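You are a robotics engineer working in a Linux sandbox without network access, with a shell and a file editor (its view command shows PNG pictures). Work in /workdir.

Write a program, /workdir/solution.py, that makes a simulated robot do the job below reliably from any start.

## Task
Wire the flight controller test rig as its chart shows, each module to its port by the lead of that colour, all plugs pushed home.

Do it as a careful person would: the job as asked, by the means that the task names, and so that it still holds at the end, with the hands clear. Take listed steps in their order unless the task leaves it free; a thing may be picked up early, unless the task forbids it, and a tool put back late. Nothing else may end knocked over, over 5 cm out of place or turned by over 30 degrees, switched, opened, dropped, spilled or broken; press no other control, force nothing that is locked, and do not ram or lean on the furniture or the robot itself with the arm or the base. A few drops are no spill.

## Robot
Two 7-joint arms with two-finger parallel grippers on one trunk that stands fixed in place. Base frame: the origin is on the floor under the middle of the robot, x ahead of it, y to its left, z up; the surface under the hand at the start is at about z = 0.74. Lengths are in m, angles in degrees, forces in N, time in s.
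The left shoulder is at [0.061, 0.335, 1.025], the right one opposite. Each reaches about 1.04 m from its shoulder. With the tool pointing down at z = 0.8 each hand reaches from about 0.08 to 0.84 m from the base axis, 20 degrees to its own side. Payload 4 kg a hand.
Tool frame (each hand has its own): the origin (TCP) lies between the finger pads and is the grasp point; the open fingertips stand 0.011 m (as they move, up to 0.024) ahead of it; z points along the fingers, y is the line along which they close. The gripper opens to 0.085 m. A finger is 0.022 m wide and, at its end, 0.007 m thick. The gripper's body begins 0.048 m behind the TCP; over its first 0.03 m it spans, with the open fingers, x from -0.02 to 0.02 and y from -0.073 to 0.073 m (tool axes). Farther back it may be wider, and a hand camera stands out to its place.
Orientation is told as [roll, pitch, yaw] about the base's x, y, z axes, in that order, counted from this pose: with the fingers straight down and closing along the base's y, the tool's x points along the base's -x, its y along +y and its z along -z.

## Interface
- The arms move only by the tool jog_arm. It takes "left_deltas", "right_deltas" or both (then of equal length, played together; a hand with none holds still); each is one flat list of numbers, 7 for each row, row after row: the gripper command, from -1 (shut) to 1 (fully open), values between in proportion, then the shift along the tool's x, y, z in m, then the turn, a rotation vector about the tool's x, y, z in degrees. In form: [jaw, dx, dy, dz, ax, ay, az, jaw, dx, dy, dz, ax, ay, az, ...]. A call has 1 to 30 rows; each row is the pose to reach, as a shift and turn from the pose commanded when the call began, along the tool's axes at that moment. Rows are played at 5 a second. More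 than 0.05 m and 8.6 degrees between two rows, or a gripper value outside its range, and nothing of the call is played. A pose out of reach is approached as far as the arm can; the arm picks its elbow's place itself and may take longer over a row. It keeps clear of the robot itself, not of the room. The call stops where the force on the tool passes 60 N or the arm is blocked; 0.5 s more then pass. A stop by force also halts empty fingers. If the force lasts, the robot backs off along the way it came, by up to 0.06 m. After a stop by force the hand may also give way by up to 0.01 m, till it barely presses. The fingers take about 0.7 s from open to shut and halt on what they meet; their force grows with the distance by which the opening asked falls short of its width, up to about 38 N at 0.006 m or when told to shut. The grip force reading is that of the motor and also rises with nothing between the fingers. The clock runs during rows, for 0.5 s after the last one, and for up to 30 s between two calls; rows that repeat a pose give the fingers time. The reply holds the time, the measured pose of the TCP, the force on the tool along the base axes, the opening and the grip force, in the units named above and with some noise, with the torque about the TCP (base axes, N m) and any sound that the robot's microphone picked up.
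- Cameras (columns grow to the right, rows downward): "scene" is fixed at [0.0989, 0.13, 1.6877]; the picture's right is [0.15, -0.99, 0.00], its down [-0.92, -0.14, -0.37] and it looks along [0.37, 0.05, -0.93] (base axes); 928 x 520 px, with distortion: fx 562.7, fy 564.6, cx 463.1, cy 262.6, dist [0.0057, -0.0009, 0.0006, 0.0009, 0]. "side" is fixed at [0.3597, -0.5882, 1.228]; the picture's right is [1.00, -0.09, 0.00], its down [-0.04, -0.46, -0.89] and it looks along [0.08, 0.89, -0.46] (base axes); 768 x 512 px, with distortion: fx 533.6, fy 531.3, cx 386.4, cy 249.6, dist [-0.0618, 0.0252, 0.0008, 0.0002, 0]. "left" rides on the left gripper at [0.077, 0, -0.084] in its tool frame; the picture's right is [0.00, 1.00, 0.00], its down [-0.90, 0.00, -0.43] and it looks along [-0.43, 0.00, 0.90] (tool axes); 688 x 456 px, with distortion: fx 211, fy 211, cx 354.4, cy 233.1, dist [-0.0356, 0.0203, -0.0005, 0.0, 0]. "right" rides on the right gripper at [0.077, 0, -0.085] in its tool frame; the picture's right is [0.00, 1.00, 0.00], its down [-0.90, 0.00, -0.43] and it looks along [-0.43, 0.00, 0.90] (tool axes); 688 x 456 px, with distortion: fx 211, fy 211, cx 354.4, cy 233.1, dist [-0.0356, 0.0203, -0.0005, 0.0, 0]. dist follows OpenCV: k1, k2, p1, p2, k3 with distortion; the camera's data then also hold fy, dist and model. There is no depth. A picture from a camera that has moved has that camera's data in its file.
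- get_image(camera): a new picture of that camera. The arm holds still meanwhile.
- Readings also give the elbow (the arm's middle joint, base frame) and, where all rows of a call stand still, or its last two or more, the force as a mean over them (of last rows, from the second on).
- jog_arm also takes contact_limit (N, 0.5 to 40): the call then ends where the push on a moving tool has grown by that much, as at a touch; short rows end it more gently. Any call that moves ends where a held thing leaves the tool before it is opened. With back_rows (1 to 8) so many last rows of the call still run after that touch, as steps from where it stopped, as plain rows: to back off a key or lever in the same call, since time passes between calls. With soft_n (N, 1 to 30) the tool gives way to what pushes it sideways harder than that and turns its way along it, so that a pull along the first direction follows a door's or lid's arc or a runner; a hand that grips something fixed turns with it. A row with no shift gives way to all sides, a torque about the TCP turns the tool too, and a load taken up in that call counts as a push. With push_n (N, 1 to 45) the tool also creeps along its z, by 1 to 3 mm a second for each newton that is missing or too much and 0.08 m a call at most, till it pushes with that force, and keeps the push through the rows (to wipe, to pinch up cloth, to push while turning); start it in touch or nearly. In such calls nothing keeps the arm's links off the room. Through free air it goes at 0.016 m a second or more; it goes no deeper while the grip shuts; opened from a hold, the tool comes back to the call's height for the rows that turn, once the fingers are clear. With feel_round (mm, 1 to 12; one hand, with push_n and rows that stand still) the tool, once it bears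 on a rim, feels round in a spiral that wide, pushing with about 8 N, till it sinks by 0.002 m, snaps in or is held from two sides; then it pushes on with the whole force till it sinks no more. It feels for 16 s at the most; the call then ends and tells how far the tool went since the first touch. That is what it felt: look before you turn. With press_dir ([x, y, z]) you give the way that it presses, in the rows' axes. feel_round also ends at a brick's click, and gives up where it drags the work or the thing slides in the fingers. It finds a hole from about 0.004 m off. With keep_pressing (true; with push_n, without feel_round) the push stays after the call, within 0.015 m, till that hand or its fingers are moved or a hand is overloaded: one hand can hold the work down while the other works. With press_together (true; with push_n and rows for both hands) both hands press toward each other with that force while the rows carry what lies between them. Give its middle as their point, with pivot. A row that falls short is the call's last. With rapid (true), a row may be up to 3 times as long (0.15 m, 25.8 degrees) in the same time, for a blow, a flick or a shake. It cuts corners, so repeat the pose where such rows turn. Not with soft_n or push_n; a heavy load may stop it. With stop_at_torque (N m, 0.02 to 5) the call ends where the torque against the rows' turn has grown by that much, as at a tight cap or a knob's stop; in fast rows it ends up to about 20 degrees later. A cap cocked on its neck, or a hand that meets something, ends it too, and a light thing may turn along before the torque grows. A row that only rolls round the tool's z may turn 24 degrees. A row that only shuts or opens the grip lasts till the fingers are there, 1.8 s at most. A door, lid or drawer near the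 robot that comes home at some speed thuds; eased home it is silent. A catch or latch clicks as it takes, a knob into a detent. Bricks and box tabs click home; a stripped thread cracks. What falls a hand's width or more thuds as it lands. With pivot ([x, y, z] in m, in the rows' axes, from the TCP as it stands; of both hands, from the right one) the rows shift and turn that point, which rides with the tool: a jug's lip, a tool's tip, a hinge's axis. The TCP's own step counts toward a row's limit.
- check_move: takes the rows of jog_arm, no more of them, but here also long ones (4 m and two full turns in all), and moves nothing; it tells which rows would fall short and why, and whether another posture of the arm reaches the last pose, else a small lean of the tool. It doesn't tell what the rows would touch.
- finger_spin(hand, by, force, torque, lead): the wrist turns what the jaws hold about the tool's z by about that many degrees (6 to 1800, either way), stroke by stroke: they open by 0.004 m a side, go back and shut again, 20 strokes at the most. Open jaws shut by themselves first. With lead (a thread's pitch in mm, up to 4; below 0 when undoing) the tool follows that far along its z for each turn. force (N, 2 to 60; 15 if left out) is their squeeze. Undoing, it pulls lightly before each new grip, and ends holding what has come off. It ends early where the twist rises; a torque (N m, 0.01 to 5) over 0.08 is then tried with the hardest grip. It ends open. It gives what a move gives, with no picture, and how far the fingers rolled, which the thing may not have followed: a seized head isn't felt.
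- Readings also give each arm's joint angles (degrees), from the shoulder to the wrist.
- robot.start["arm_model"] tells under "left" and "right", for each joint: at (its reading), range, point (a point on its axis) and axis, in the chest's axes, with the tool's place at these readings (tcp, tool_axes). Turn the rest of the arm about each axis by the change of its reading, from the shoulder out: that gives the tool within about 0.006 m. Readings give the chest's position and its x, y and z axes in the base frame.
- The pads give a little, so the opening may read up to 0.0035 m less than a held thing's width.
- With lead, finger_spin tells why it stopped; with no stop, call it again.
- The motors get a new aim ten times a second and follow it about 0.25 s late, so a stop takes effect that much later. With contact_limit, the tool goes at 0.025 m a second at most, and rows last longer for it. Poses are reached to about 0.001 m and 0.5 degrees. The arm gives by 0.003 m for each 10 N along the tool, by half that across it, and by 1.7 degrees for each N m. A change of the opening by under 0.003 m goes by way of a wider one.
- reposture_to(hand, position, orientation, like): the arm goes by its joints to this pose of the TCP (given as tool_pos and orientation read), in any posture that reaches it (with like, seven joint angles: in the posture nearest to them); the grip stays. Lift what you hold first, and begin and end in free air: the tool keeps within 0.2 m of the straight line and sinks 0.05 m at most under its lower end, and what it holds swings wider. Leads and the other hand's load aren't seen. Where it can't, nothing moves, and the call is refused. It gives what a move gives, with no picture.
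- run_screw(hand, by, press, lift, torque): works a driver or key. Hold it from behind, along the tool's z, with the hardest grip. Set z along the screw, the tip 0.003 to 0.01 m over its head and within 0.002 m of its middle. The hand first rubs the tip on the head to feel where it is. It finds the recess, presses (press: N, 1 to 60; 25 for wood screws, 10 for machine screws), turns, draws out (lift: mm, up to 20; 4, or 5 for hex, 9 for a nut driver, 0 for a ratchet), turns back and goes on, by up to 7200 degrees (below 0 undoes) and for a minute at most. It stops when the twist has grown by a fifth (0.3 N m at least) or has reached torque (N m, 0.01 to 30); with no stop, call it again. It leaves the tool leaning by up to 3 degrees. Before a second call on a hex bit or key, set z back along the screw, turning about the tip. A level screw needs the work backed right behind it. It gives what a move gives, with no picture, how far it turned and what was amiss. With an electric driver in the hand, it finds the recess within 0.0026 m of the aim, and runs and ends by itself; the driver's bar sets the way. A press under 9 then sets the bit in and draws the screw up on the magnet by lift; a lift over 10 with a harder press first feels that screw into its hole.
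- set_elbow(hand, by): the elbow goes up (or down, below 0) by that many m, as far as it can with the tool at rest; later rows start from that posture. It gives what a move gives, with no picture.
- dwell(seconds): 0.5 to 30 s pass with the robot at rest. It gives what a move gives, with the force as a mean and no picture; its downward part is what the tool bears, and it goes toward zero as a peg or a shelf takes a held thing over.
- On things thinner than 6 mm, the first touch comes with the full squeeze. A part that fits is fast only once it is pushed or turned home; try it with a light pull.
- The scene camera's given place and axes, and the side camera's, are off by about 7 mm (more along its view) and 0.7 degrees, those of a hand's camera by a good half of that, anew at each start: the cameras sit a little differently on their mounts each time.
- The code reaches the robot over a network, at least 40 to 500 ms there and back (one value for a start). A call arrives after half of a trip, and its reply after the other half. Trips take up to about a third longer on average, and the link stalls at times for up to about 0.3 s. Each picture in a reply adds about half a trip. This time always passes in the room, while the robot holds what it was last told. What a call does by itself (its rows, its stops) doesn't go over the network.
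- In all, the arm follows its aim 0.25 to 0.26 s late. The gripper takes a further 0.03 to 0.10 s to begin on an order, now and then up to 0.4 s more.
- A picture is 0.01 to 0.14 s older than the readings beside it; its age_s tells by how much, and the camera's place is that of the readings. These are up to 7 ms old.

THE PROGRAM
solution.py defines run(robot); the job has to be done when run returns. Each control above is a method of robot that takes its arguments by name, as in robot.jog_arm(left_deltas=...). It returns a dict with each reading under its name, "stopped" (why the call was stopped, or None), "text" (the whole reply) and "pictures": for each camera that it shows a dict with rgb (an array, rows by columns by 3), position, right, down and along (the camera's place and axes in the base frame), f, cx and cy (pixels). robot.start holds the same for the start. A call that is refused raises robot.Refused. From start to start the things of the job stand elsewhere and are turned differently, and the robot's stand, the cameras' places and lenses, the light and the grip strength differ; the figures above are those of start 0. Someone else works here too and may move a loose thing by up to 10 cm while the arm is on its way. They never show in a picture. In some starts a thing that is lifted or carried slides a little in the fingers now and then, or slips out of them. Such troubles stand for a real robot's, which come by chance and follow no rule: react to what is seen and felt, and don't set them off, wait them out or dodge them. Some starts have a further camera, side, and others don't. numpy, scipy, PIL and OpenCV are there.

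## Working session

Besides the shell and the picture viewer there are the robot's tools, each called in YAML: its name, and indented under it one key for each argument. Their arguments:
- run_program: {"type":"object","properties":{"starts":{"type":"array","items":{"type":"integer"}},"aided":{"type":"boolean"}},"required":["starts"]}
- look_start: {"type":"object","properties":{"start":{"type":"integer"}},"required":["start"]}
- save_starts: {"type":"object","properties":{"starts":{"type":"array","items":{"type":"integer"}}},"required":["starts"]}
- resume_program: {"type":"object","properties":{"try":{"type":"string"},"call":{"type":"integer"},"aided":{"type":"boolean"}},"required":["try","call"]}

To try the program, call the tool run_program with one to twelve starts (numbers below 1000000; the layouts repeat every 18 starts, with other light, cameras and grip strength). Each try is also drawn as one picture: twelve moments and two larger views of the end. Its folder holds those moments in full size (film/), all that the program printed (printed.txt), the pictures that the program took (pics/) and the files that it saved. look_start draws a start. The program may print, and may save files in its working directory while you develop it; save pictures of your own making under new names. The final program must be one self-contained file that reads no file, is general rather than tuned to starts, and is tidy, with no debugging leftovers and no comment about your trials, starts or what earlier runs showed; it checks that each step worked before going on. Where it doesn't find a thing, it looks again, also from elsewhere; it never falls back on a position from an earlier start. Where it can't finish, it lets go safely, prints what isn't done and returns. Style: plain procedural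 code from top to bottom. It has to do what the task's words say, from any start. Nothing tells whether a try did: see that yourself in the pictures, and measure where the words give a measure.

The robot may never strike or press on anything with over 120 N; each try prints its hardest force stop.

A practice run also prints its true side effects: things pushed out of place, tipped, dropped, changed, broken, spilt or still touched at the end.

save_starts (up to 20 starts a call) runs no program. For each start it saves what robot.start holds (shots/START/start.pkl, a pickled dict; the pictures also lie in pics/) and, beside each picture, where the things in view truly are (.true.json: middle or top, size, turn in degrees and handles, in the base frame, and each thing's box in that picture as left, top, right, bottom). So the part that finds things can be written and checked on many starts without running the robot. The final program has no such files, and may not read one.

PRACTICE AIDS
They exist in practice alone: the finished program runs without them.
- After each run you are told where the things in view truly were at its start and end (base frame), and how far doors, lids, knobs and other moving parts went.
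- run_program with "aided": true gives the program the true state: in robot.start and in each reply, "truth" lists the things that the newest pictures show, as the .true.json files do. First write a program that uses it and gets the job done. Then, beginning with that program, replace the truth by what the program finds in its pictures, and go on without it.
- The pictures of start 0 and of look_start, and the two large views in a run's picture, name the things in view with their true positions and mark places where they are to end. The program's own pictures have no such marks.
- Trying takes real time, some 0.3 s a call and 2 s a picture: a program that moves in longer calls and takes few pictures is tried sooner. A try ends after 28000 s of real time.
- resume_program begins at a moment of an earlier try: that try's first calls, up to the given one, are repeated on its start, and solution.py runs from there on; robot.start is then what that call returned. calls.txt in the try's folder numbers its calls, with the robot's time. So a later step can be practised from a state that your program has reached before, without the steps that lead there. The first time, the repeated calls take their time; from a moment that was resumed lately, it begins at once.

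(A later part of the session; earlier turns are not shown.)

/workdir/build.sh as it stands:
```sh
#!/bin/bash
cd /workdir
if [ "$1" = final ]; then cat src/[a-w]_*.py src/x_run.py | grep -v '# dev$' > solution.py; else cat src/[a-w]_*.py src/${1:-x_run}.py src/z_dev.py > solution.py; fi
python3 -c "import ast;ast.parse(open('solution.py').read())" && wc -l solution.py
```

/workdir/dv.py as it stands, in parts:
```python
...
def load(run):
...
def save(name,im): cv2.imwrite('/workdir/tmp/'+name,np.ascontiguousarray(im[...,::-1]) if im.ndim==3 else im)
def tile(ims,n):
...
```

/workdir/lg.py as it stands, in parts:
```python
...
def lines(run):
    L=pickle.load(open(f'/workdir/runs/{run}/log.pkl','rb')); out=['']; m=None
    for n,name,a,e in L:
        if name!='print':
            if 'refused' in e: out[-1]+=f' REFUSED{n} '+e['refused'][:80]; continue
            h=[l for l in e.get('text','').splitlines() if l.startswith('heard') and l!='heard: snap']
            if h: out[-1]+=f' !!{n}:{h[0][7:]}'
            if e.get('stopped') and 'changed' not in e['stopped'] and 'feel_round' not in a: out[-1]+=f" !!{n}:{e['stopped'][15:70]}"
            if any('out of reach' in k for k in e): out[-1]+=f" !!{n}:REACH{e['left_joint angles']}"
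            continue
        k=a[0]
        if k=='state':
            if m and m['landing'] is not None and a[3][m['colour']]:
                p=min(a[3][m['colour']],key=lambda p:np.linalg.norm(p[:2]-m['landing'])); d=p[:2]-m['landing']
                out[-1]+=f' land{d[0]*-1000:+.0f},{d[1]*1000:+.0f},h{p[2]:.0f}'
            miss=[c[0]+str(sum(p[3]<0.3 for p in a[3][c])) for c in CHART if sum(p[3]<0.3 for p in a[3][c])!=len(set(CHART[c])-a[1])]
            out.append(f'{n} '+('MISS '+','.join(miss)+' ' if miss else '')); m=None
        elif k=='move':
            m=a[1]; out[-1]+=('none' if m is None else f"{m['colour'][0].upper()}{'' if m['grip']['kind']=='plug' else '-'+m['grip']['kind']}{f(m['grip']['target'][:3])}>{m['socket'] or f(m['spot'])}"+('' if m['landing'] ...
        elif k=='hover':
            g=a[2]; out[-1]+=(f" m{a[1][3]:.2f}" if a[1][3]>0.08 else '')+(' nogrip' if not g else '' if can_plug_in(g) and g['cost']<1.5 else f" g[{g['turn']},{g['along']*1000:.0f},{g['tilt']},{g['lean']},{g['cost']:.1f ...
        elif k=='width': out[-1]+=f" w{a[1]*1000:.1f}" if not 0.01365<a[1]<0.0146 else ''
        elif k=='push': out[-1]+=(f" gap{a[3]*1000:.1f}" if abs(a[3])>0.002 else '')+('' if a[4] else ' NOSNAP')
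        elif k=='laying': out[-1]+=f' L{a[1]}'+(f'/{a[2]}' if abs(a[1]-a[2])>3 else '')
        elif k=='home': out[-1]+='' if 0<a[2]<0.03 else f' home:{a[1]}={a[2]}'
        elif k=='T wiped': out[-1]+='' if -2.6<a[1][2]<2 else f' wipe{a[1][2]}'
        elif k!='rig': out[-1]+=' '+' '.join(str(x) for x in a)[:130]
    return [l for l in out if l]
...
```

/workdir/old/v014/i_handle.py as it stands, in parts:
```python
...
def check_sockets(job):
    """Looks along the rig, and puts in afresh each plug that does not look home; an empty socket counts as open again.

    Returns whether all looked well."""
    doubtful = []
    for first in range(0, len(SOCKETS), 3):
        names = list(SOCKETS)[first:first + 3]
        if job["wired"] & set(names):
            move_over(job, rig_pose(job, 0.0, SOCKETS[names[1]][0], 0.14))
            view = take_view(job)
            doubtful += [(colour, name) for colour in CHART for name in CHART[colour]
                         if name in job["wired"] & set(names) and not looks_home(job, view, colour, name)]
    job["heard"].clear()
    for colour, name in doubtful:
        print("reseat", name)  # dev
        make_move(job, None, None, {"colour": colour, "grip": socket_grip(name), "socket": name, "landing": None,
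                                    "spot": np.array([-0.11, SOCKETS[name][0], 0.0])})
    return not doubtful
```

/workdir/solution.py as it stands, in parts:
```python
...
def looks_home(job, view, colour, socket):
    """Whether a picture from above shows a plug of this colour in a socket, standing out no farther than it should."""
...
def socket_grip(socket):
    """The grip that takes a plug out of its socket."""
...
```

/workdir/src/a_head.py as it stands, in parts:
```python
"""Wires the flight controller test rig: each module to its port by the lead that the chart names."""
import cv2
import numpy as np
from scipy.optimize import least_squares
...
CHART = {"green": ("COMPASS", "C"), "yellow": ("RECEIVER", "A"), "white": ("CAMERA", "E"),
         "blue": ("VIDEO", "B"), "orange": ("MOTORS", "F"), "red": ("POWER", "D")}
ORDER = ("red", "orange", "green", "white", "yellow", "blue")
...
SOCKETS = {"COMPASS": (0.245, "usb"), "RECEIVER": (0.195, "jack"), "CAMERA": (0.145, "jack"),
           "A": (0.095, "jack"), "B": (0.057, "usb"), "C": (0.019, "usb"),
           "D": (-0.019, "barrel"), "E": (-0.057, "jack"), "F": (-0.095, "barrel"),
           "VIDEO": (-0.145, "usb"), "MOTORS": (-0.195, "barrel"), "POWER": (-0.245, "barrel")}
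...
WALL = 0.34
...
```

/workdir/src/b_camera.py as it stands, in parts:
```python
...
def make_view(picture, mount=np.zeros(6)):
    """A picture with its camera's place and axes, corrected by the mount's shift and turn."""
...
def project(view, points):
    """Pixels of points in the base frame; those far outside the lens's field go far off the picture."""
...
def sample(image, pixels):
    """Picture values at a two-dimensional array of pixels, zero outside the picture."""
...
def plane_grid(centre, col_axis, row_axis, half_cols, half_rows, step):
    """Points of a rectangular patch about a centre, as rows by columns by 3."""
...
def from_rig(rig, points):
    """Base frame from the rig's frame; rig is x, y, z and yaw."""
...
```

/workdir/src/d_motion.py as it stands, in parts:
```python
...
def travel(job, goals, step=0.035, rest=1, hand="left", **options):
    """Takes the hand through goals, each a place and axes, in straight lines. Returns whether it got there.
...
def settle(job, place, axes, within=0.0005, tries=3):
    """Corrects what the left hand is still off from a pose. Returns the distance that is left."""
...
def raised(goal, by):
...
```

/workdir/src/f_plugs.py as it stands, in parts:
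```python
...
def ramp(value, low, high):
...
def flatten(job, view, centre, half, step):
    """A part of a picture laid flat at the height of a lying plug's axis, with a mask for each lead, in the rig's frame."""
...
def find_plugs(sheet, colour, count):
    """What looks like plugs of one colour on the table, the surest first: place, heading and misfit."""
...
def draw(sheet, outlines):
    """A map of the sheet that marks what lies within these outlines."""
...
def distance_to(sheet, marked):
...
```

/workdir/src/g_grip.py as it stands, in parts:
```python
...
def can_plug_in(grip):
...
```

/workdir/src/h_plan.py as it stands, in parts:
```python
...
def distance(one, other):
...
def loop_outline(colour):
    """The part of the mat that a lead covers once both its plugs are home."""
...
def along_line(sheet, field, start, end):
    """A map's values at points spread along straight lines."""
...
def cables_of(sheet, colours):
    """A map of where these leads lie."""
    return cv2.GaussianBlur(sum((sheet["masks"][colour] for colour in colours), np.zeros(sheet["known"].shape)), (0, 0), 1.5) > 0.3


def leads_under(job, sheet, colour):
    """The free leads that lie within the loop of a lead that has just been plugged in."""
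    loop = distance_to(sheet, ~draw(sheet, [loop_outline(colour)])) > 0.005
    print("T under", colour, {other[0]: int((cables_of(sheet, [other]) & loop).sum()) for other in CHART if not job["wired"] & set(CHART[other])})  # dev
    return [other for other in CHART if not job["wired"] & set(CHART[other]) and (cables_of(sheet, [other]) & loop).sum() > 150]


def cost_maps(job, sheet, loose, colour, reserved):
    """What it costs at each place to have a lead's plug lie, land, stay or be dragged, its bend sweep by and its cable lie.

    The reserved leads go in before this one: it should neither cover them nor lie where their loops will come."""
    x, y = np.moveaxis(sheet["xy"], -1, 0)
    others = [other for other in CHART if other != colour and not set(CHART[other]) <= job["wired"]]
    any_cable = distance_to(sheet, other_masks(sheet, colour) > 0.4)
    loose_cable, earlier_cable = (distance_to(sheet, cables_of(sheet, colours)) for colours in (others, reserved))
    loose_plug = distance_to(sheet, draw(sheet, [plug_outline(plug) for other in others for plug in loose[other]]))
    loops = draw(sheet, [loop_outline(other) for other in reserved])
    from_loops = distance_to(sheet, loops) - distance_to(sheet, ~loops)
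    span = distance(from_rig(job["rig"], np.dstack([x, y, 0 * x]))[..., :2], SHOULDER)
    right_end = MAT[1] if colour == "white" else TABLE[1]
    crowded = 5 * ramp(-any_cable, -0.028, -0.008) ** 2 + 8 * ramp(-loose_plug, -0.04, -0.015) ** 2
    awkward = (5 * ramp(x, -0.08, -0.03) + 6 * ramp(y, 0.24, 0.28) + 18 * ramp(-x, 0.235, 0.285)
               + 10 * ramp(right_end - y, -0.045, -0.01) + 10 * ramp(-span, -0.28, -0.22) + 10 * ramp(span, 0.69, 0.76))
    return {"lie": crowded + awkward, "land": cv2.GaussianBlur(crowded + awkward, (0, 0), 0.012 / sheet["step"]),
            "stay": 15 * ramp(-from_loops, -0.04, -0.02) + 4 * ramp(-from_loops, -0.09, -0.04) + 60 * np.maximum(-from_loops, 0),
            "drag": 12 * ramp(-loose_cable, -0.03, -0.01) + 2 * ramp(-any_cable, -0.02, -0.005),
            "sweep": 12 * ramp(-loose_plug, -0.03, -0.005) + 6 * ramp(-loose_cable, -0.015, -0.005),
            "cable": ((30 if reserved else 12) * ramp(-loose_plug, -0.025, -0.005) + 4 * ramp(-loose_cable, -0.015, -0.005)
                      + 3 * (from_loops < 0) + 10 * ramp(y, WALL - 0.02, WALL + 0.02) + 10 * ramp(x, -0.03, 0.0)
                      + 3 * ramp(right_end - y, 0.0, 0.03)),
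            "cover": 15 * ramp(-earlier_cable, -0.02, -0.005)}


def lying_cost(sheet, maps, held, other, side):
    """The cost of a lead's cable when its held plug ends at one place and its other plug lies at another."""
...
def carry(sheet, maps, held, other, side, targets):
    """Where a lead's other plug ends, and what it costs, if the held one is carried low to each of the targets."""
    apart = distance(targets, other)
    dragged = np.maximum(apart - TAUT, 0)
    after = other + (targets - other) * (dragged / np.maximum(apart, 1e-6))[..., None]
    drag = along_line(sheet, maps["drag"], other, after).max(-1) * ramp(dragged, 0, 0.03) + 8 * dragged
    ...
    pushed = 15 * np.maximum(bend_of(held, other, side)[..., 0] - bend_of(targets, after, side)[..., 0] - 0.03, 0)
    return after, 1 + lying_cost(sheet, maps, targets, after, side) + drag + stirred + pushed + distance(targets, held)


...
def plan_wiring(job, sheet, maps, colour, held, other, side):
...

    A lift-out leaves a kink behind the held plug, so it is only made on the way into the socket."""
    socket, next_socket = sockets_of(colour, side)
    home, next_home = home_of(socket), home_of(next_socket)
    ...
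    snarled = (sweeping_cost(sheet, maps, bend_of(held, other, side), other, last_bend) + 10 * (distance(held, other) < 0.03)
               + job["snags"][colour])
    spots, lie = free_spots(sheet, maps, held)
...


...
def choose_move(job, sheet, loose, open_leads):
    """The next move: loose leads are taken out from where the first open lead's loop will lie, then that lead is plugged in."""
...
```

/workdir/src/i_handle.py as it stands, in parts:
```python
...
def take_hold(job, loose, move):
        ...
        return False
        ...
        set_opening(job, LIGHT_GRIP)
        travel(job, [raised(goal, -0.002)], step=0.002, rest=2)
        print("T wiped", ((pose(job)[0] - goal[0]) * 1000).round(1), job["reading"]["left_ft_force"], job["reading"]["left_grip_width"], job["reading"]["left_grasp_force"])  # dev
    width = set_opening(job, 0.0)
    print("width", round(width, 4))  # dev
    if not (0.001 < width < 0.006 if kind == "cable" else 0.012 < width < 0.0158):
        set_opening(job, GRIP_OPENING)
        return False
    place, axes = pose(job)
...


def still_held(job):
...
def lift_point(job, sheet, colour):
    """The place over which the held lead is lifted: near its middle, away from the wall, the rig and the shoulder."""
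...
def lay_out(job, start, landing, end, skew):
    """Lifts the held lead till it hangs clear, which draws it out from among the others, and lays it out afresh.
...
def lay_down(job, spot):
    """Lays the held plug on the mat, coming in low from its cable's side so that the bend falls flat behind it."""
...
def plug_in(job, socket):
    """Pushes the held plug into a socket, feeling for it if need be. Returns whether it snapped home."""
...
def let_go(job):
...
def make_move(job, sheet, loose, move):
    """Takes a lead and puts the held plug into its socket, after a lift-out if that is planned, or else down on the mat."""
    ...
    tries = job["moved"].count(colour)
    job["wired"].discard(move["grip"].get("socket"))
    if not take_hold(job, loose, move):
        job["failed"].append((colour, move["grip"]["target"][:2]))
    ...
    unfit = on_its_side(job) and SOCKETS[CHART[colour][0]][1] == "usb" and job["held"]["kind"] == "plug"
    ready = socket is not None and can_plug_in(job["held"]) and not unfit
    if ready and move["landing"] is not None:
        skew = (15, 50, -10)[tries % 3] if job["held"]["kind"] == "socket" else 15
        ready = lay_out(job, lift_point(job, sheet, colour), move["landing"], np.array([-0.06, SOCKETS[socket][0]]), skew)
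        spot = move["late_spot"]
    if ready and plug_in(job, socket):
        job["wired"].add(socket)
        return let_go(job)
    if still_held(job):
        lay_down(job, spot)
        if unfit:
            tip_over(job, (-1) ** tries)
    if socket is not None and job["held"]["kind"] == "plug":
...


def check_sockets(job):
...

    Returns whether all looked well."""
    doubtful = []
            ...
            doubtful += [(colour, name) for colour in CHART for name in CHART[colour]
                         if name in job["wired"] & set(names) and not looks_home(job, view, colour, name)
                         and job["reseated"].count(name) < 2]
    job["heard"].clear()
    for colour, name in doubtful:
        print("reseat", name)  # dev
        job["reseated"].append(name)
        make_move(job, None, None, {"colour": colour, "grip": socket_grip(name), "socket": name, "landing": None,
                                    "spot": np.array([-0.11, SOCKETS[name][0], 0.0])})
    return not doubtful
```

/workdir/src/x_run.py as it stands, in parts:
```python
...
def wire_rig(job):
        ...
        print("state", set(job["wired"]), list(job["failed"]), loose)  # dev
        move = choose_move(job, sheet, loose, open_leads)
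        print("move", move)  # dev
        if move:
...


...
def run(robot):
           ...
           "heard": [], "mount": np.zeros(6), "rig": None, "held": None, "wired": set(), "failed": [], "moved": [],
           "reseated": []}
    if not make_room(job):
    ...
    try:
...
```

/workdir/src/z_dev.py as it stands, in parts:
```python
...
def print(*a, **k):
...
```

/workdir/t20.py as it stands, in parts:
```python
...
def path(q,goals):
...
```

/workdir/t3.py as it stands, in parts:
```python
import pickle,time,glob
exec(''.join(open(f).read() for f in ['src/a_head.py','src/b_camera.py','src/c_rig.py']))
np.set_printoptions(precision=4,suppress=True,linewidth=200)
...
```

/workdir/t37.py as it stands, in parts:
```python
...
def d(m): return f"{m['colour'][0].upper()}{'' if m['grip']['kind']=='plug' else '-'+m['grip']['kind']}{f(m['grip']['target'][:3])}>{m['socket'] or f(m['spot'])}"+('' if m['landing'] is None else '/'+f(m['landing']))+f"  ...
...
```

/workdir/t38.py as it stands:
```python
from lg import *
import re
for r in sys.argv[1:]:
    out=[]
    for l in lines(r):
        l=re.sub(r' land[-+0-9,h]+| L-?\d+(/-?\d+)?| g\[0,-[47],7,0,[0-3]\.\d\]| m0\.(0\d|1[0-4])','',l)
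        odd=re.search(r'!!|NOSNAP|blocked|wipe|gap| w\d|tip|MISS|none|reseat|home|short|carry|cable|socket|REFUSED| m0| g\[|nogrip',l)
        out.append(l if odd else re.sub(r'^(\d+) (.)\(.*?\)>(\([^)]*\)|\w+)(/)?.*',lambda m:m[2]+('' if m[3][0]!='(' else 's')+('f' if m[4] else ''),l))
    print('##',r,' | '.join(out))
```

View /workdir/tmp/m.png

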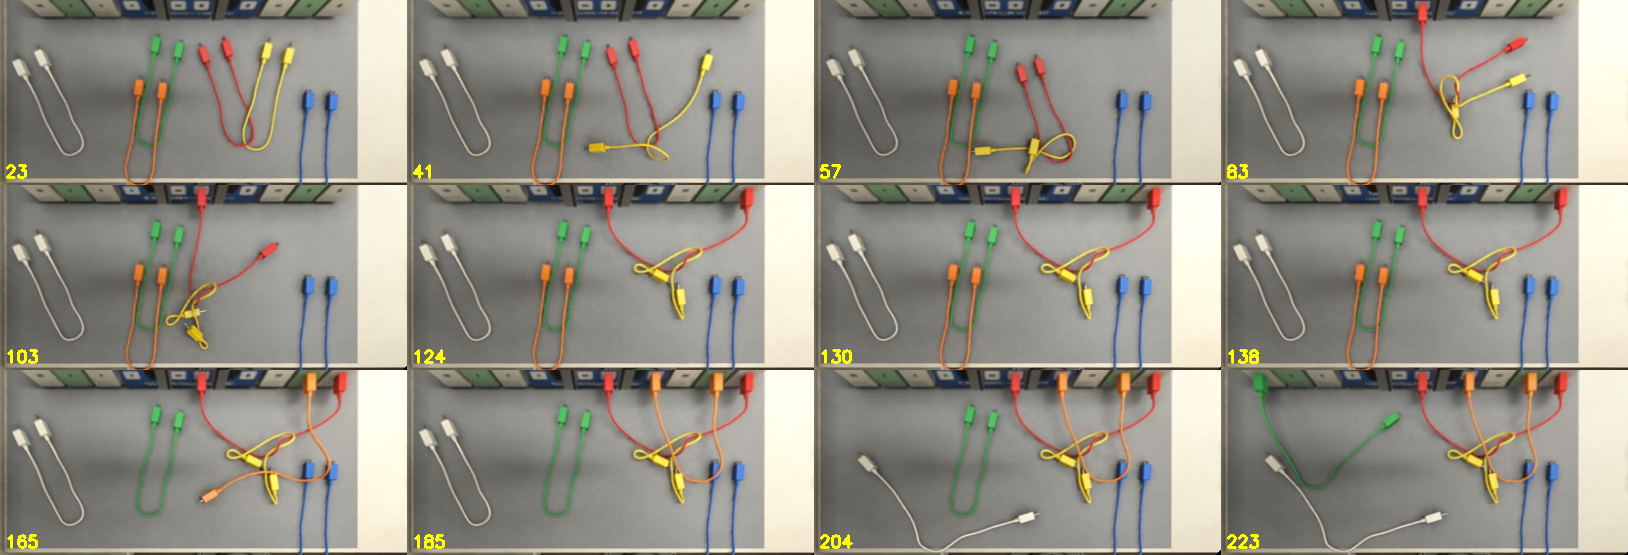

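```bash
cd /workdir && cat firsts.py; python3 - <<'E'
from dv import *
import re
best={}
for r in sorted(os.listdir('runs')):
    m=re.match(r'(\d+)_start(\d+)$',r)
    if m and int(m[1])>=7 and os.path.exists(f'runs/{r}/log.pkl'): best.setdefault(int(m[2])%18,[]).append(r)
ims=[];F={}
for k in sorted(best):
    for r in best[k][::-1]:
        try: L,pics,rig,mount=load(r)
        except Exception as e: continue
        st=[n for n,name,kw,e in L if name=='print' and kw[0]=='state']
        if rig is None or not st or st[0]>40: continue
        p=[p for p in pics if p['n']==st[0]]
        if not p: continue
        p=p[0]; F[k]=(r,p,rig,mount)
        g=plane_grid(from_rig(rig,[-0.16,0,0.0065]),[0,-1,0],[-1,0,0],0.33,0.15,0.0016); v=make_view(p,mount)
        im=np.ascontiguousarray(sample(v['rgb'],project(v,g))); cv2.putText(im,str(k),(5,im.shape[0]-8),0,0.55,(255,255,0),2); ims.append(im); break
pickle.dump(F,open('tmp/firsts.pkl','wb')); print({k:v[0] for k,v in F.items()})
save('m.png',tile(ims,4))
E
```

```text
from dv import *
import os
def first(run):
    c=f'/workdir/tmp/first_{run}.pkl'
    if not os.path.exists(c):
        L,pics,rig,mount=load(run)
        st={n for n,name,kw,e in L if name=='print' and kw[0]=='state'}
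        p=[p for p in pics if p['n'] in st][0]; p.pop('last'); pickle.dump((p,rig,mount),open(c,'wb'))
    p,rig,mount=pickle.load(open(c,'rb'))
    return {'rig':rig,'mount':mount,'wired':set(),'failed':[],'moved':[]},make_view(p,mount)
RUNS=['013_start0','014_start19','012_start2','014_start21','014_start22','014_start23','014_start24','014_start25','013_start8','014_start27','014_start28','014_start29','014_start30','014_start32','014_start35']
{0: '016_start0', 1: '017_start37', 2: '017_start38', 3: '017_start39', 4: '014_start22', 5: '017_start41', 6: '016_start6', 7: '016_start7', 8: '017_start44', 9: '014_start27', 10: '017_start46', 11: '014_start29', 12: '017_start48', 13: '017_start49', 14: '017_start50', 15: '017_start51', 16: '017_start52', 17: '017_start53'}
```

View /workdir/tmp/m.png

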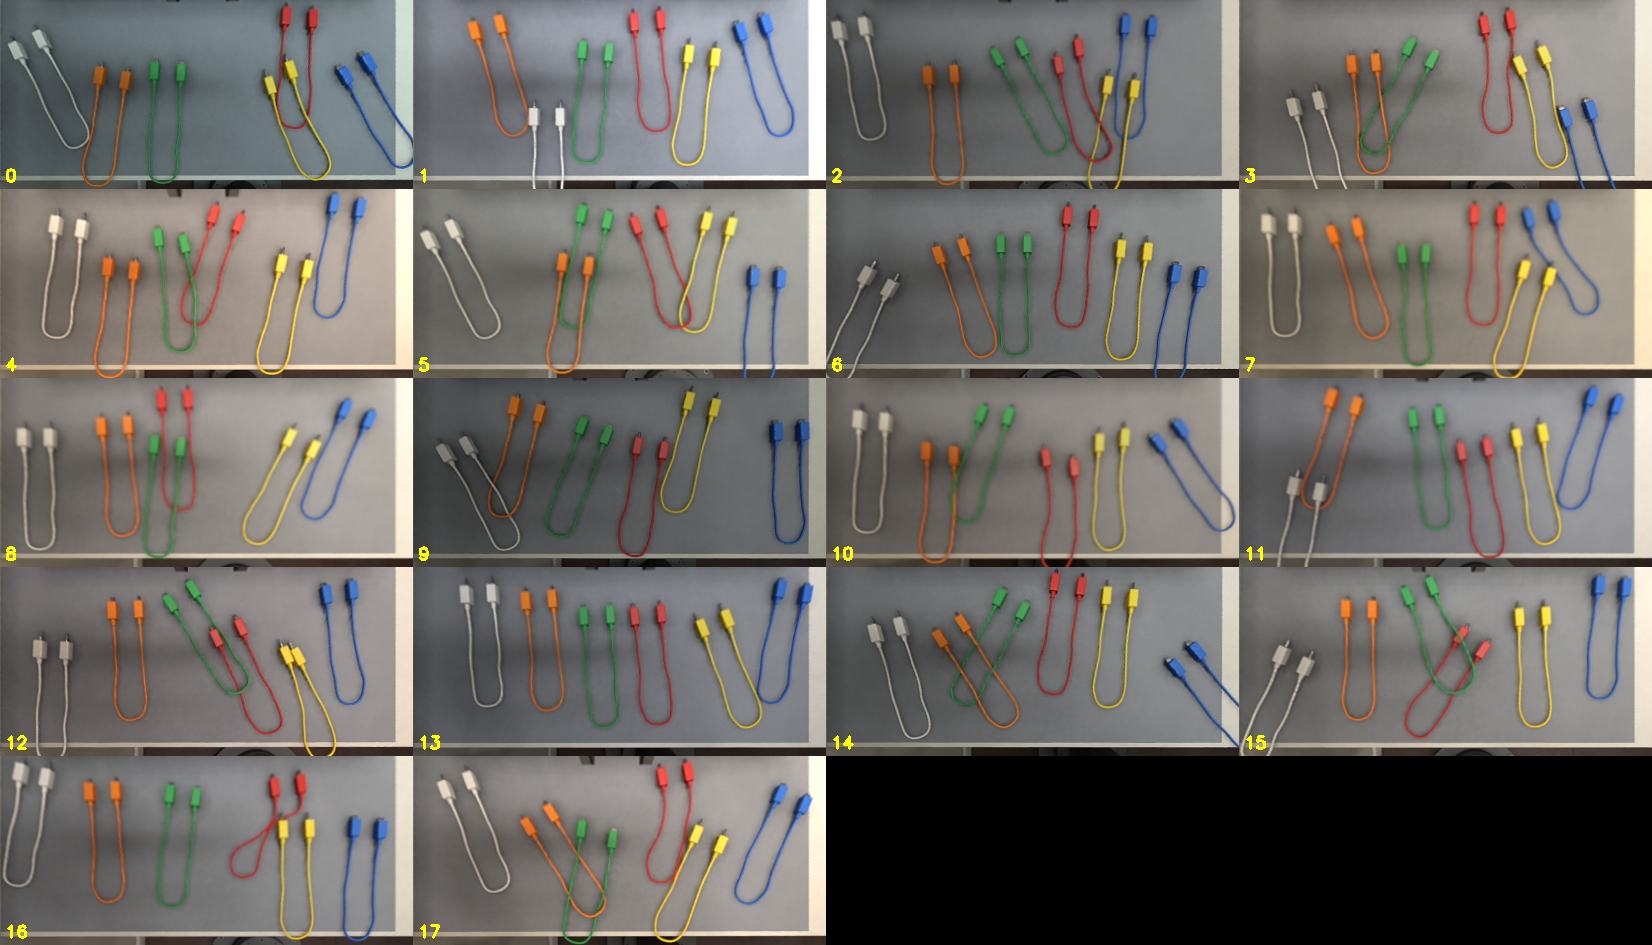

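```bash
cd /workdir && python3 - <<'E'
def sub(path,a,b):
    s=open(path).read(); assert s.count(a)==1,(path,a,s.count(a)); open(path,'w').write(s.replace(a,b))
sub('src/h_plan.py','''    loose_cable, earlier_cable = (distance_to(sheet, cables_of(sheet, colours)) for colours in (others, reserved))
''','''    touching = distance_to(sheet, cables_of(sheet, [colour])) < 0.003
    crossed = [other for other in others if (cables_of(sheet, [other]) & touching).sum() > 10]
    loose_cable, earlier_cable, crossed_cable = (distance_to(sheet, cables_of(sheet, colours)) for colours in (others, reserved, crossed))
''')
sub('src/h_plan.py','''                      + 3 * (from_loops < 0) + 10 * ramp(y, WALL - 0.02, WALL + 0.02) + 10 * ramp(x, -0.03, 0.0)
                      + 3 * ramp(right_end - y, 0.0, 0.03)),''','''                      + 15 * ramp(-crossed_cable, -0.02, -0.005) + 3 * (from_loops < 0)
                      + 10 * ramp(y, WALL - 0.02, WALL + 0.02) + 10 * ramp(x, -0.03, 0.0) + 3 * ramp(right_end - y, 0.0, 0.03)),''')
E
cat > t42.py <<'E'
from dv import *
from t37 import d
F=pickle.load(open('tmp/firsts.pkl','rb'))
for k in map(int,sys.argv[1:]):
    r,p,rig,mount=F[k]
    job={'rig':rig,'mount':mount,'wired':set(),'failed':[],'moved':[],'snags':dict.fromkeys(CHART,0)}; v=make_view(p,mount)
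    sheet=flatten(job,v,(-0.16,-0.03),(0.16,0.38),0.001); loose={c:find_plugs(sheet,c,2) for c in CHART}
    cr={}
    for c in CHART:
        t=distance_to(sheet, cables_of(sheet, [c])) < 0.003
        for o in CHART:
            n=int((cables_of(sheet,[o])&t).sum())
            if o<c and n: cr[c[0]+o[0]]=n
    t=time.time(); m=choose_move(job,sheet,loose,list(ORDER))
    print(k,cr,d(m),round(m.get('present',0)),round(time.time()-t,1))
E
seq 0 17 | xargs -P 2 -n 9 python3 t42.py | sort -n; ls runs | grep -E '^017' | xargs -P 2 -n 6 python3 t41.py
```

```text
0 {'yo': 275, 'yr': 218, 'wo': 98, 'ro': 265} Y(121,-134,18)>(235,-230,-54) c11 50 3.4
1 {'wo': 99} B(49,-232,18)>(135,-310,-48) c5 41 5.7
2 {'yb': 17, 'yo': 113, 'yr': 68, 'wb': 14, 'ro': 137} B(53,-189,-5)>(75,-350,-33) c11 65 5.5
3 {'yg': 86, 'yb': 70, 'yo': 251, 'yr': 33, 'wb': 39, 'og': 95, 'ro': 51} Y(115,-117,22)>(215,10,61) c12 46 2.6
4 {'og': 3, 'rg': 15, 'ro': 4} Y(138,-159,-13)>(235,-310,-57) c5 40 4.1
5 {'yg': 35, 'yo': 229, 'yr': 66, 'og': 89, 'ro': 100} Y(72,-175,-15)>(175,-350,-60) c9 54 2.9
6 {} Y(110,-181,-6)>(225,-350,-62) c7 41 2.1
7 {} Y(150,-164,-17)>(145,-320,-27) c4 40 4.8
8 {'rg': 2} B(77,-257,-24)>(125,-330,-45) c4 39 4.7
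9 {'yr': 10, 'wb': 68, 'wo': 119} Y(58,-150,-16)>(215,-270,-77) c12 47 1.9
10 {'yg': 56, 'yo': 293, 'og': 19} B(91,-235,35)>(125,-350,-22) c3 39 4.6
11 {'yb': 8, 'wo': 125} Y(98,-154,10)>(185,-290,-48) c4 42 4.3
12 {'yw': 9, 'og': 7, 'rg': 37, 'ro': 13} B(48,-231,5)>(115,-350,-42) c5 42 4.5
13 {'yb': 44} B(55,-295,-9)>(75,-350,-28) c5 24 3.8
14 {'yg': 57, 'yo': 180, 'wb': 22, 'og': 52} Y(61,-159,-6)>(235,-240,-84) c11 46 1.9
15 {'yg': 4, 'yo': 24, 'yr': 51, 'rg': 40, 'ro': 24} B(44,-285,-4)>(145,-350,-63) c6 24 4.6
16 {'yo': 76, 'yr': 39, 'ro': 59} Y(127,-121,1)>(235,-20,59) c8 42 2.4
17 {'yg': 117, 'yo': 318, 'yr': 118, 'og': 126, 'ro': 122} B(89,-292,-22)>(115,-350,-36) c3 22 4.4
017_start48 136 under red: {'w': 78}
017_start49 23 B(55,-295,-9)>(85,-350,-34) c5 => B(55,-295,-9)>(75,-350,-28) c5 | 192 W(53,202,3)>(205,-110,-68) c8 => W(53,202,3)>(225,-110,-70) c8 | 211 W(104,179,45)>(165,-60,-32) c3 => W(104,179,45)>(175,-60,-24) c3
017_start50 149 W(105,210,15)>(125,-40,-46) c11 => W(105,210,15)>(175,180,-51) c12
017_start51 137 under red: {'w': 39}
017_start52 
017_start53 137 under red: {'w': 4} | 212 W(50,237,20)>(235,-20,-74) c6 => W(50,237,20)>(225,-20,-73) c6 | 259 G-cable(115,93,-65)>(75,-150,-17) c28 => G(114,26,-98)>C/(95,220) c24 | 325 under green: {'w': 22}
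017_start37 
017_start38 23 Y(152,-161,-10)>(195,-280,-38) c10 => B(53,-189,-5)>(75,-350,-33) c11
017_start39 23 Y(99,-155,22)>(195,-330,-51) c10 => Y(115,-117,22)>(215,10,61) c12
017_start41 23 Y(63,-137,-15)>(235,0,75) c8 => Y(72,-175,-15)>(175,-350,-60) c9 | 124 under red: {'y': 1816, 'o': 327} | 130 Y(120,-81,78)>(85,-330,-1) c14 => Y(172,-147,7)>(235,0,72) c10 | 138 O(133,49,-8)>MOTORS/(175,0) c32 => Y(172,-147,8)>(235,0,71) c10 | 185 under orange: {'y': 1841} | 185 W(75,264,24)>(235,-40,-67) c6 => W(75,264,24)>(225,-40,-66) c6
017_start44 284 Y(193,-250,-32)>RECEIVER/(95,20) c8 => Y(237,-295,-42)>A/(145,230) c8
017_start46 195 W(80,235,-5)>(225,-20,-71) c7 => W(80,235,-5)>(235,-80,-68) c5 | 231 G(81,69,-4)>COMPASS c10 => G(107,3,-42)>C c7 | 312 G(97,68,-14)>COMPASS c24 => G(123,16,-43)>C c7 | 354 G-cable(130,97,5)>(75,110,-16) c27 => G(95,59,-23)>C c7 | 389 G(47,97,-4)>COMPASS c4 => G(84,18,-45)>C c1 | 410 G(147,72,69)>COMPASS/(105,10) c21 => G(147,72,69)>COMPASS/(95,10) c12
```

```bash
cd /workdir && python3 - <<'E'
def sub(path,a,b):
    s=open(path).read(); assert s.count(a)==1,(path,a,s.count(a)); open(path,'w').write(s.replace(a,b))
sub('src/h_plan.py','''                      + 15 * ramp(-crossed_cable, -0.02, -0.005) + 3 * (from_loops < 0)
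                      + 10 * ramp(y, WALL - 0.02, WALL + 0.02) + 10 * ramp(x, -0.03, 0.0) + 3 * ramp(right_end - y, 0.0, 0.03)),
            "cover": 15 * ramp(-earlier_cable, -0.02, -0.005)}''','''                      + 3 * (from_loops < 0) + 10 * ramp(y, WALL - 0.02, WALL + 0.02) + 10 * ramp(x, -0.03, 0.0)
                      + 3 * ramp(right_end - y, 0.0, 0.03)),
            "cover": 15 * ramp(-earlier_cable, -0.02, -0.005), "pass": 8 * ramp(-crossed_cable, -0.02, -0.012)}''')
sub('src/h_plan.py','''    return after, 1 + lying_cost(sheet, maps, targets, after, side) + drag + stirred + pushed + distance(targets, held)
''','''    wound = along_line(sheet, maps["pass"], held, targets)[..., 1:].max(-1)
    return after, 1 + lying_cost(sheet, maps, targets, after, side) + drag + stirred + pushed + wound + distance(targets, held)
''')
sub('src/h_plan.py','''    """What it costs at each place to have a lead's plug lie, land, stay or be dragged, its bend sweep by and its cable lie.

    The reserved leads go in before this one: it should neither cover them nor lie where their loops will come."""''',
'''    """What it costs at each place to have a lead's plug lie, land, stay, pass or be dragged, its bend sweep by and its cable lie.

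    The reserved leads go in before this one: it should neither cover them nor lie where their loops will come.
    A lead that it crosses may be hooked into it, and passing a plug over that one would wind the two together."""''')
sub('src/h_plan.py','''    return cv2.GaussianBlur(sum((sheet["masks"][colour] for colour in colours), np.zeros(sheet["known"].shape)), (0, 0), 1.5) > 0.3
''','''    marked = cv2.GaussianBlur(sum((sheet["masks"][colour] for colour in colours), np.zeros(sheet["known"].shape)), (0, 0), 1.5) > 0.3
    _, labels, sizes, _ = cv2.connectedComponentsWithStats(marked.astype(np.uint8))
    return marked & (sizes[labels, cv2.CC_STAT_AREA] > 150)
''')
sub('src/h_plan.py','''"""A map of where these leads lie."""''','''"""A map of where these leads lie, without the specks of false colour where two others cross."""''')
E
seq 0 17 | xargs -P 2 -n 9 python3 t42.py | sort -n; ls runs | grep -E '^017' | xargs -P 2 -n 6 python3 t41.py
```

```text
0 {'yo': 149, 'yr': 218, 'wo': 98, 'ro': 144} Y(121,-134,18)>(235,-230,-54) c18 50 2.5
1 {'wo': 99} B(49,-232,18)>(135,-310,-48) c5 41 5.2
2 {'yb': 17, 'yr': 68, 'wb': 14} B(53,-189,-5)>(85,-350,-36) c11 65 5.2
3 {'yb': 70, 'yr': 33, 'og': 95} Y(99,-155,22)>(175,-340,-46) c11 43 2.3
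4 {'rg': 15} Y(138,-159,-13)>(235,-310,-57) c5 40 6.6
5 {'yr': 66, 'og': 89} Y(72,-175,-15)>(175,-350,-60) c9 54 2.6
6 {} Y(110,-181,-6)>(225,-350,-62) c7 41 2.7
7 {} Y(150,-164,-17)>(145,-320,-27) c4 40 5.2
8 {'rg': 2} B(77,-257,-24)>(125,-330,-45) c4 39 6.3
9 {'yr': 10, 'wo': 119} Y(58,-150,-16)>(215,-270,-77) c12 47 2.5
10 {'yo': 152, 'og': 19} B(91,-235,35)>(125,-350,-22) c3 39 4.0
11 {'yb': 8, 'wo': 125} Y(98,-154,10)>(185,-290,-48) c4 42 5.2
12 {'rg': 37} B(48,-231,5)>(115,-350,-42) c5 42 4.1
13 {'yb': 44} B(55,-295,-9)>(85,-350,-34) c5 24 4.7
14 {'og': 52} Y(61,-159,-6)>(235,-240,-84) c11 46 2.1
15 {'rg': 40} B(44,-285,-4)>(145,-350,-63) c6 24 4.5
16 {'yr': 39} Y(127,-163,1)>(185,-350,-46) c10 41 3.2
17 {'yr': 118, 'og': 119} B(89,-292,-22)>(115,-350,-36) c3 22 4.7
017_start48 71 Y(153,-94,-11)>(235,-30,-33) c6 => Y(199,57,36)>(235,-20,61) c8
017_start49 192 W(53,202,3)>(205,-110,-68) c8 => W(53,202,3)>(225,-110,-70) c8 | 211 W(104,179,45)>(165,-60,-32) c3 => W(104,179,45)>(175,80,15) c11
017_start50 149 W(105,210,15)>(125,-40,-46) c11 => W(105,210,15)>(165,0,-47) c20
017_start51 
017_start52 23 Y(127,-121,1)>(235,-20,59) c8 => Y(127,-163,1)>(185,-350,-46) c10
017_start53 259 G-cable(115,93,-65)>(75,-150,-17) c28 => G(114,26,-98)>C/(95,220) c24
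017_start37 63 Y(97,-109,-8)>(235,-20,69) c8 => Y(102,-150,-11)>(235,-280,-68) c9
017_start38 23 Y(152,-161,-10)>(195,-280,-38) c10 => B(53,-189,-5)>(85,-350,-36) c11
017_start39 23 Y(99,-155,22)>(195,-330,-51) c10 => Y(99,-155,22)>(175,-340,-46) c11 | 42 Y(114,-117,25)>(225,-280,36) c5 => Y(114,-117,25)>(165,-290,-31) c8 | 168 G(139,-40,-64)>C c5 => G(76,58,-27)>COMPASS c2
017_start41 23 Y(63,-137,-15)>(235,0,75) c8 => Y(72,-175,-15)>(175,-350,-60) c9 | 41 Y(83,-195,-18)>(235,-50,-6) c5 => Y(83,-195,-18)>(235,-310,-45) c7 | 124 under red: {'y': 1816} | 130 Y(120,-81,78)>(85,-330,-1) c14 => Y(172,-147,7)>(235,0,72) c10 | 138 O(133,49,-8)>MOTORS/(175,0) c32 => Y(172,-147,8)>(235,0,71) c10 | 185 under orange: {'y': 1725} | 185 W(75,264,24)>(235,-40,-67) c6 => W(75,264,24)>(225,-40,-66) c6
017_start44 284 Y(193,-250,-32)>RECEIVER/(95,20) c8 => Y(237,-295,-42)>A/(145,230) c8
017_start46 80 Y(116,-106,5)>(225,-240,19) c3 => Y(116,-106,5)>(235,-240,29) c3 | 195 W(80,235,-5)>(225,-20,-71) c7 => W(80,235,-5)>(235,-80,-68) c5 | 231 G(81,69,-4)>COMPASS c10 => G(107,3,-42)>C c5 | 312 G(97,68,-14)>COMPASS c24 => G(123,16,-43)>C c7 | 354 G-cable(130,97,5)>(75,110,-16) c27 => G(95,59,-23)>C c7 | 389 G(47,97,-4)>COMPASS c4 => G(84,18,-45)>C c1
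```

```bash
cd /workdir && python3 - <<'E'
import re
def sub(path,a,b):
    s=open(path).read(); assert s.count(a)==1,(path,a,s.count(a)); open(path,'w').write(s.replace(a,b))
s=open('src/h_plan.py').read()
a=s.index('def leads_under'); b=s.index('def cost_maps')
s=s[:a]+'''def track_tangles(job, sheet):
    """Notes which leads have crossed ever since the start, and which lie under the one that was last plugged in."""
    cables = {colour: cables_of(sheet, [colour]) for colour in CHART}
    near = {colour: distance_to(sheet, cable) < 0.003 for colour, cable in cables.items()}
    job["hooked"] = [(one, other) for one, other in job["hooked"] if (near[one] & cables[other]).sum() > 10]
    if job["moved"] and set(CHART[job["moved"][-1]]) <= job["wired"]:
        loop = distance_to(sheet, ~draw(sheet, [loop_outline(job["moved"][-1])])) > 0.005
        for colour, cable in cables.items():
            job["snags"][colour] += 2 * bool((cable & loop).sum() > 150)


'''+s[b:]
open('src/h_plan.py','w').write(s)
sub('src/h_plan.py','''    touching = distance_to(sheet, cables_of(sheet, [colour])) < 0.003
    crossed = [other for other in others if (cables_of(sheet, [other]) & touching).sum() > 10]
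    loose_cable, earlier_cable, crossed_cable = (distance_to(sheet, cables_of(sheet, colours)) for colours in (others, reserved, crossed))
''','''    hooked = [other for other in others if (colour, other) in job["hooked"]]
    loose_cable, earlier_cable, hooked_cable = (distance_to(sheet, cables_of(sheet, colours)) for colours in (others, reserved, hooked))
''')
sub('src/h_plan.py','ramp(-crossed_cable,','ramp(-hooked_cable,')
sub('src/h_plan.py','''    A lead that it crosses may be hooked into it, and passing a plug over that one would wind the two together."""''','''    Passing a plug over a lead that may be hooked into this one would wind the two together."""''')
sub('src/h_plan.py','+ job["snags"][colour])','+ 6 * job["snags"][colour])')
sub('src/h_plan.py','''    A lift-out leaves a kink behind the held plug, so it is only made on the way into the socket."""''','''    A lift-out leaves a kink behind the held plug, so it is kept for leads that are caught or would catch others."""''')
# handling
sub('src/i_handle.py','''    ready = socket is not None and can_plug_in(job["held"]) and not unfit
    if ready and move["landing"] is not None:
        skew = (15, 50, -10)[tries % 3] if job["held"]["kind"] == "socket" else 15
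        ready = lay_out(job, lift_point(job, sheet, colour), move["landing"], np.array([-0.06, SOCKETS[socket][0]]), skew)
        spot = move["late_spot"]
    if ready and plug_in(job, socket):
        job["wired"].add(socket)
        return let_go(job)
    if still_held(job):
        lay_down(job, spot)
        if unfit:
''','''    job["snags"][colour] += unfit
    ready = socket is not None and can_plug_in(job["held"])
    lifted = ready and move["landing"] is not None
    if lifted:
        skew = (15, 50, -10)[tries % 3] if job["held"]["kind"] == "socket" else 15
        ready = lay_out(job, lift_point(job, sheet, colour), move["landing"], np.array([-0.06, SOCKETS[socket][0]]), skew)
        spot, job["snags"][colour] = move["late_spot"], 0
    if ready and not unfit and plug_in(job, socket):
        job["wired"].add(socket)
        return let_go(job)
    if still_held(job):
        lay_down(job, spot)
        if unfit and not lifted:
''')
sub('src/i_handle.py','''    job["wired"].discard(move["grip"].get("socket"))
''','')
sub('src/i_handle.py','''    print("width", round(width, 4))  # dev
''','''    print("width", round(width, 4))  # dev
    if kind == "socket" and width < 0.0158:
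        job["wired"].remove(grip["socket"])
''')
sub('src/i_handle.py','''        travel(job, [raised(goal, -0.002)], step=0.002, rest=2)
''','''        travel(job, [raised(goal, -0.001)], step=0.002, rest=2)
        settle(job, *goal, within=0.0015, tries=1)
''')
sub('src/x_run.py','''        move = choose_move(job, sheet, loose, open_leads)
''','''        track_tangles(job, sheet)
        print("T tangles", job["hooked"], dict(job["snags"]))  # dev
        move = choose_move(job, sheet, loose, open_leads)
''')
sub('src/x_run.py','''           "reseated": []}''','''           "reseated": [], "hooked": list(permutations(CHART, 2)), "snags": dict.fromkeys(CHART, 0)}''')
sub('src/a_head.py','''import cv2
''','''from itertools import permutations

import cv2
''')
sub('lg.py',"elif k!='rig':","elif k=='T tangles': out[-1]+=''.join(f'snag:{c[0]}{n} ' for c,n in a[2].items() if n and not set(CHART[c])&wired)\n        elif k!='rig':")
sub('lg.py',"if k=='state':\n","if k=='state':\n            wired=a[1]\n")
sub('t38.py',"|nogrip'","|nogrip|snag'")
E
cat > t41.py <<'E'
from dv import *
from t37 import d
for run in sys.argv[1:]:
    L,pics,rig,mount=load(run)
    st={n:kw for n,name,kw,e in L if name=='print' and kw[0]=='state'}
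    mv={n:kw[1] for n,name,kw,e in L if name=='print' and kw[0]=='move'}
    out=[];job={'rig':rig,'mount':mount,'moved':[],'snags':dict.fromkeys(CHART,0),'hooked':list(permutations(CHART,2))}
    for p in [p for p in pics if p['n'] in st and p['n'] in mv]:
        job['wired']=set(st[p['n']][1]); job['failed']=st[p['n']][2]; v=make_view(p,mount)
        op=[c for c in ORDER if not set(CHART[c])<=job['wired']]
        old=mv[p['n']]
        sheet=flatten(job,v,(-0.16,-0.03),(0.16,0.38),0.001); loose=st[p['n']][3]
        track_tangles(job,sheet)
        if op and old and not job['wired']&set(CHART[op[0]]):
            m=choose_move(job,sheet,loose,op)
            if d(m).split(' c')[0]!=d(old).split(' c')[0]: out.append(f"{p['n']} {d(old)} => {d(m)} {[a[0]+b[0] for a,b in job['hooked'] if a<b]}")
        if old: job['moved'].append(old['colour'])
    print(run,' | '.join(out))
E
ls runs | grep -E '^017' | xargs -P 2 -n 6 python3 t41.py; ./build.sh
```

```text
017_start48 
017_start49 192 W(53,202,3)>(205,-110,-68) c8 => W(53,202,3)>(225,-110,-70) c8 [] | 211 W(104,179,45)>(165,-60,-32) c3 => W(104,179,45)>(175,-60,-24) c3 []
017_start50 
017_start51 
017_start52 23 Y(127,-121,1)>(235,-20,59) c8 => Y(127,-163,1)>(185,-350,-46) c10 ['ry']
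017_start53 
017_start37 
017_start38 23 Y(152,-161,-10)>(195,-280,-38) c10 => B(53,-189,-5)>(85,-350,-36) c11 ['by', 'ry']
017_start39 23 Y(99,-155,22)>(195,-330,-51) c10 => Y(99,-155,22)>(175,-340,-46) c11 ['go', 'by', 'ry'] | 42 Y(114,-117,25)>(225,-280,36) c5 => Y(114,-117,25)>(165,-290,-31) c8 ['go', 'by', 'ry'] | 168 G(139,-40,-64)>C c5 => G(76,58,-27)>COMPASS c2 []
017_start41 23 Y(63,-137,-15)>(235,0,75) c8 => Y(72,-175,-15)>(175,-350,-60) c9 ['go', 'ry'] | 41 Y(83,-195,-18)>(235,-50,-6) c5 => Y(83,-195,-18)>(235,-310,-45) c7 ['go', 'ry'] | 185 W(75,264,24)>(235,-40,-67) c6 => W(75,264,24)>(225,-40,-66) c6 ['ry'] | 283 Y(170,-145,9)>RECEIVER c17 => Y(121,-78,84)>A/(145,230) c19 ['ry']
017_start44 284 Y(193,-250,-32)>RECEIVER/(95,20) c8 => Y(237,-295,-42)>A/(145,230) c8 []
017_start46 80 Y(116,-106,5)>(225,-240,19) c3 => Y(116,-106,5)>(235,-240,29) c3 ['oy'] | 195 W(80,235,-5)>(225,-20,-71) c7 => W(80,235,-5)>(235,-80,-68) c5 [] | 354 G-cable(130,97,5)>(75,110,-16) c27 => G-cable(129,97,5)>(75,110,-16) c27 []
1249 solution.py
```

```bash
cd /workdir && python3 - <<'E'
def sub(path,a,b):
    s=open(path).read(); assert s.count(a)==1,(path,a,s.count(a)); open(path,'w').write(s.replace(a,b))
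sub('src/i_handle.py','''                         if name in job["wired"] & set(names) and not looks_home(job, view, colour, name)
                         and job["reseated"].count(name) < 2]
    job["heard"].clear()
    for colour, name in doubtful:
        print("reseat", name)  # dev
        job["reseated"].append(name)
        make_move(job, None, None, {"colour": colour, "grip": socket_grip(name), "socket": name, "landing": None,
                                    "spot": np.array([-0.11, SOCKETS[name][0], 0.0])})
    return not doubtful
''','''                         if name in job["wired"] & set(names) and not looks_home(job, view, colour, name)]
    job["heard"].clear()
    count = len(job["reseated"])
    for colour, name in doubtful:
        if job["reseated"].count(name) == 2:
            print(f"The {colour} plug in {name} does not look home, though it was put in afresh twice.")
            continue
        print("reseat", name)  # dev
        job["reseated"].append(name)
        make_move(job, None, None, {"colour": colour, "grip": socket_grip(name), "socket": name, "landing": None,
                                    "spot": np.array([-0.11, SOCKETS[name][0], 0.0])})
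    return len(job["reseated"]) == count
''')
sub('src/i_handle.py','Returns whether all looked well.','Returns whether all was left as it is.')
E
./build.sh; mkdir -p old/v018 && cp -r src solution.py old/v018/; python3 -m pyflakes solution.py 2>&1 | head
```

```text
1252 solution.py
python3.13: No module named pyflakes
```

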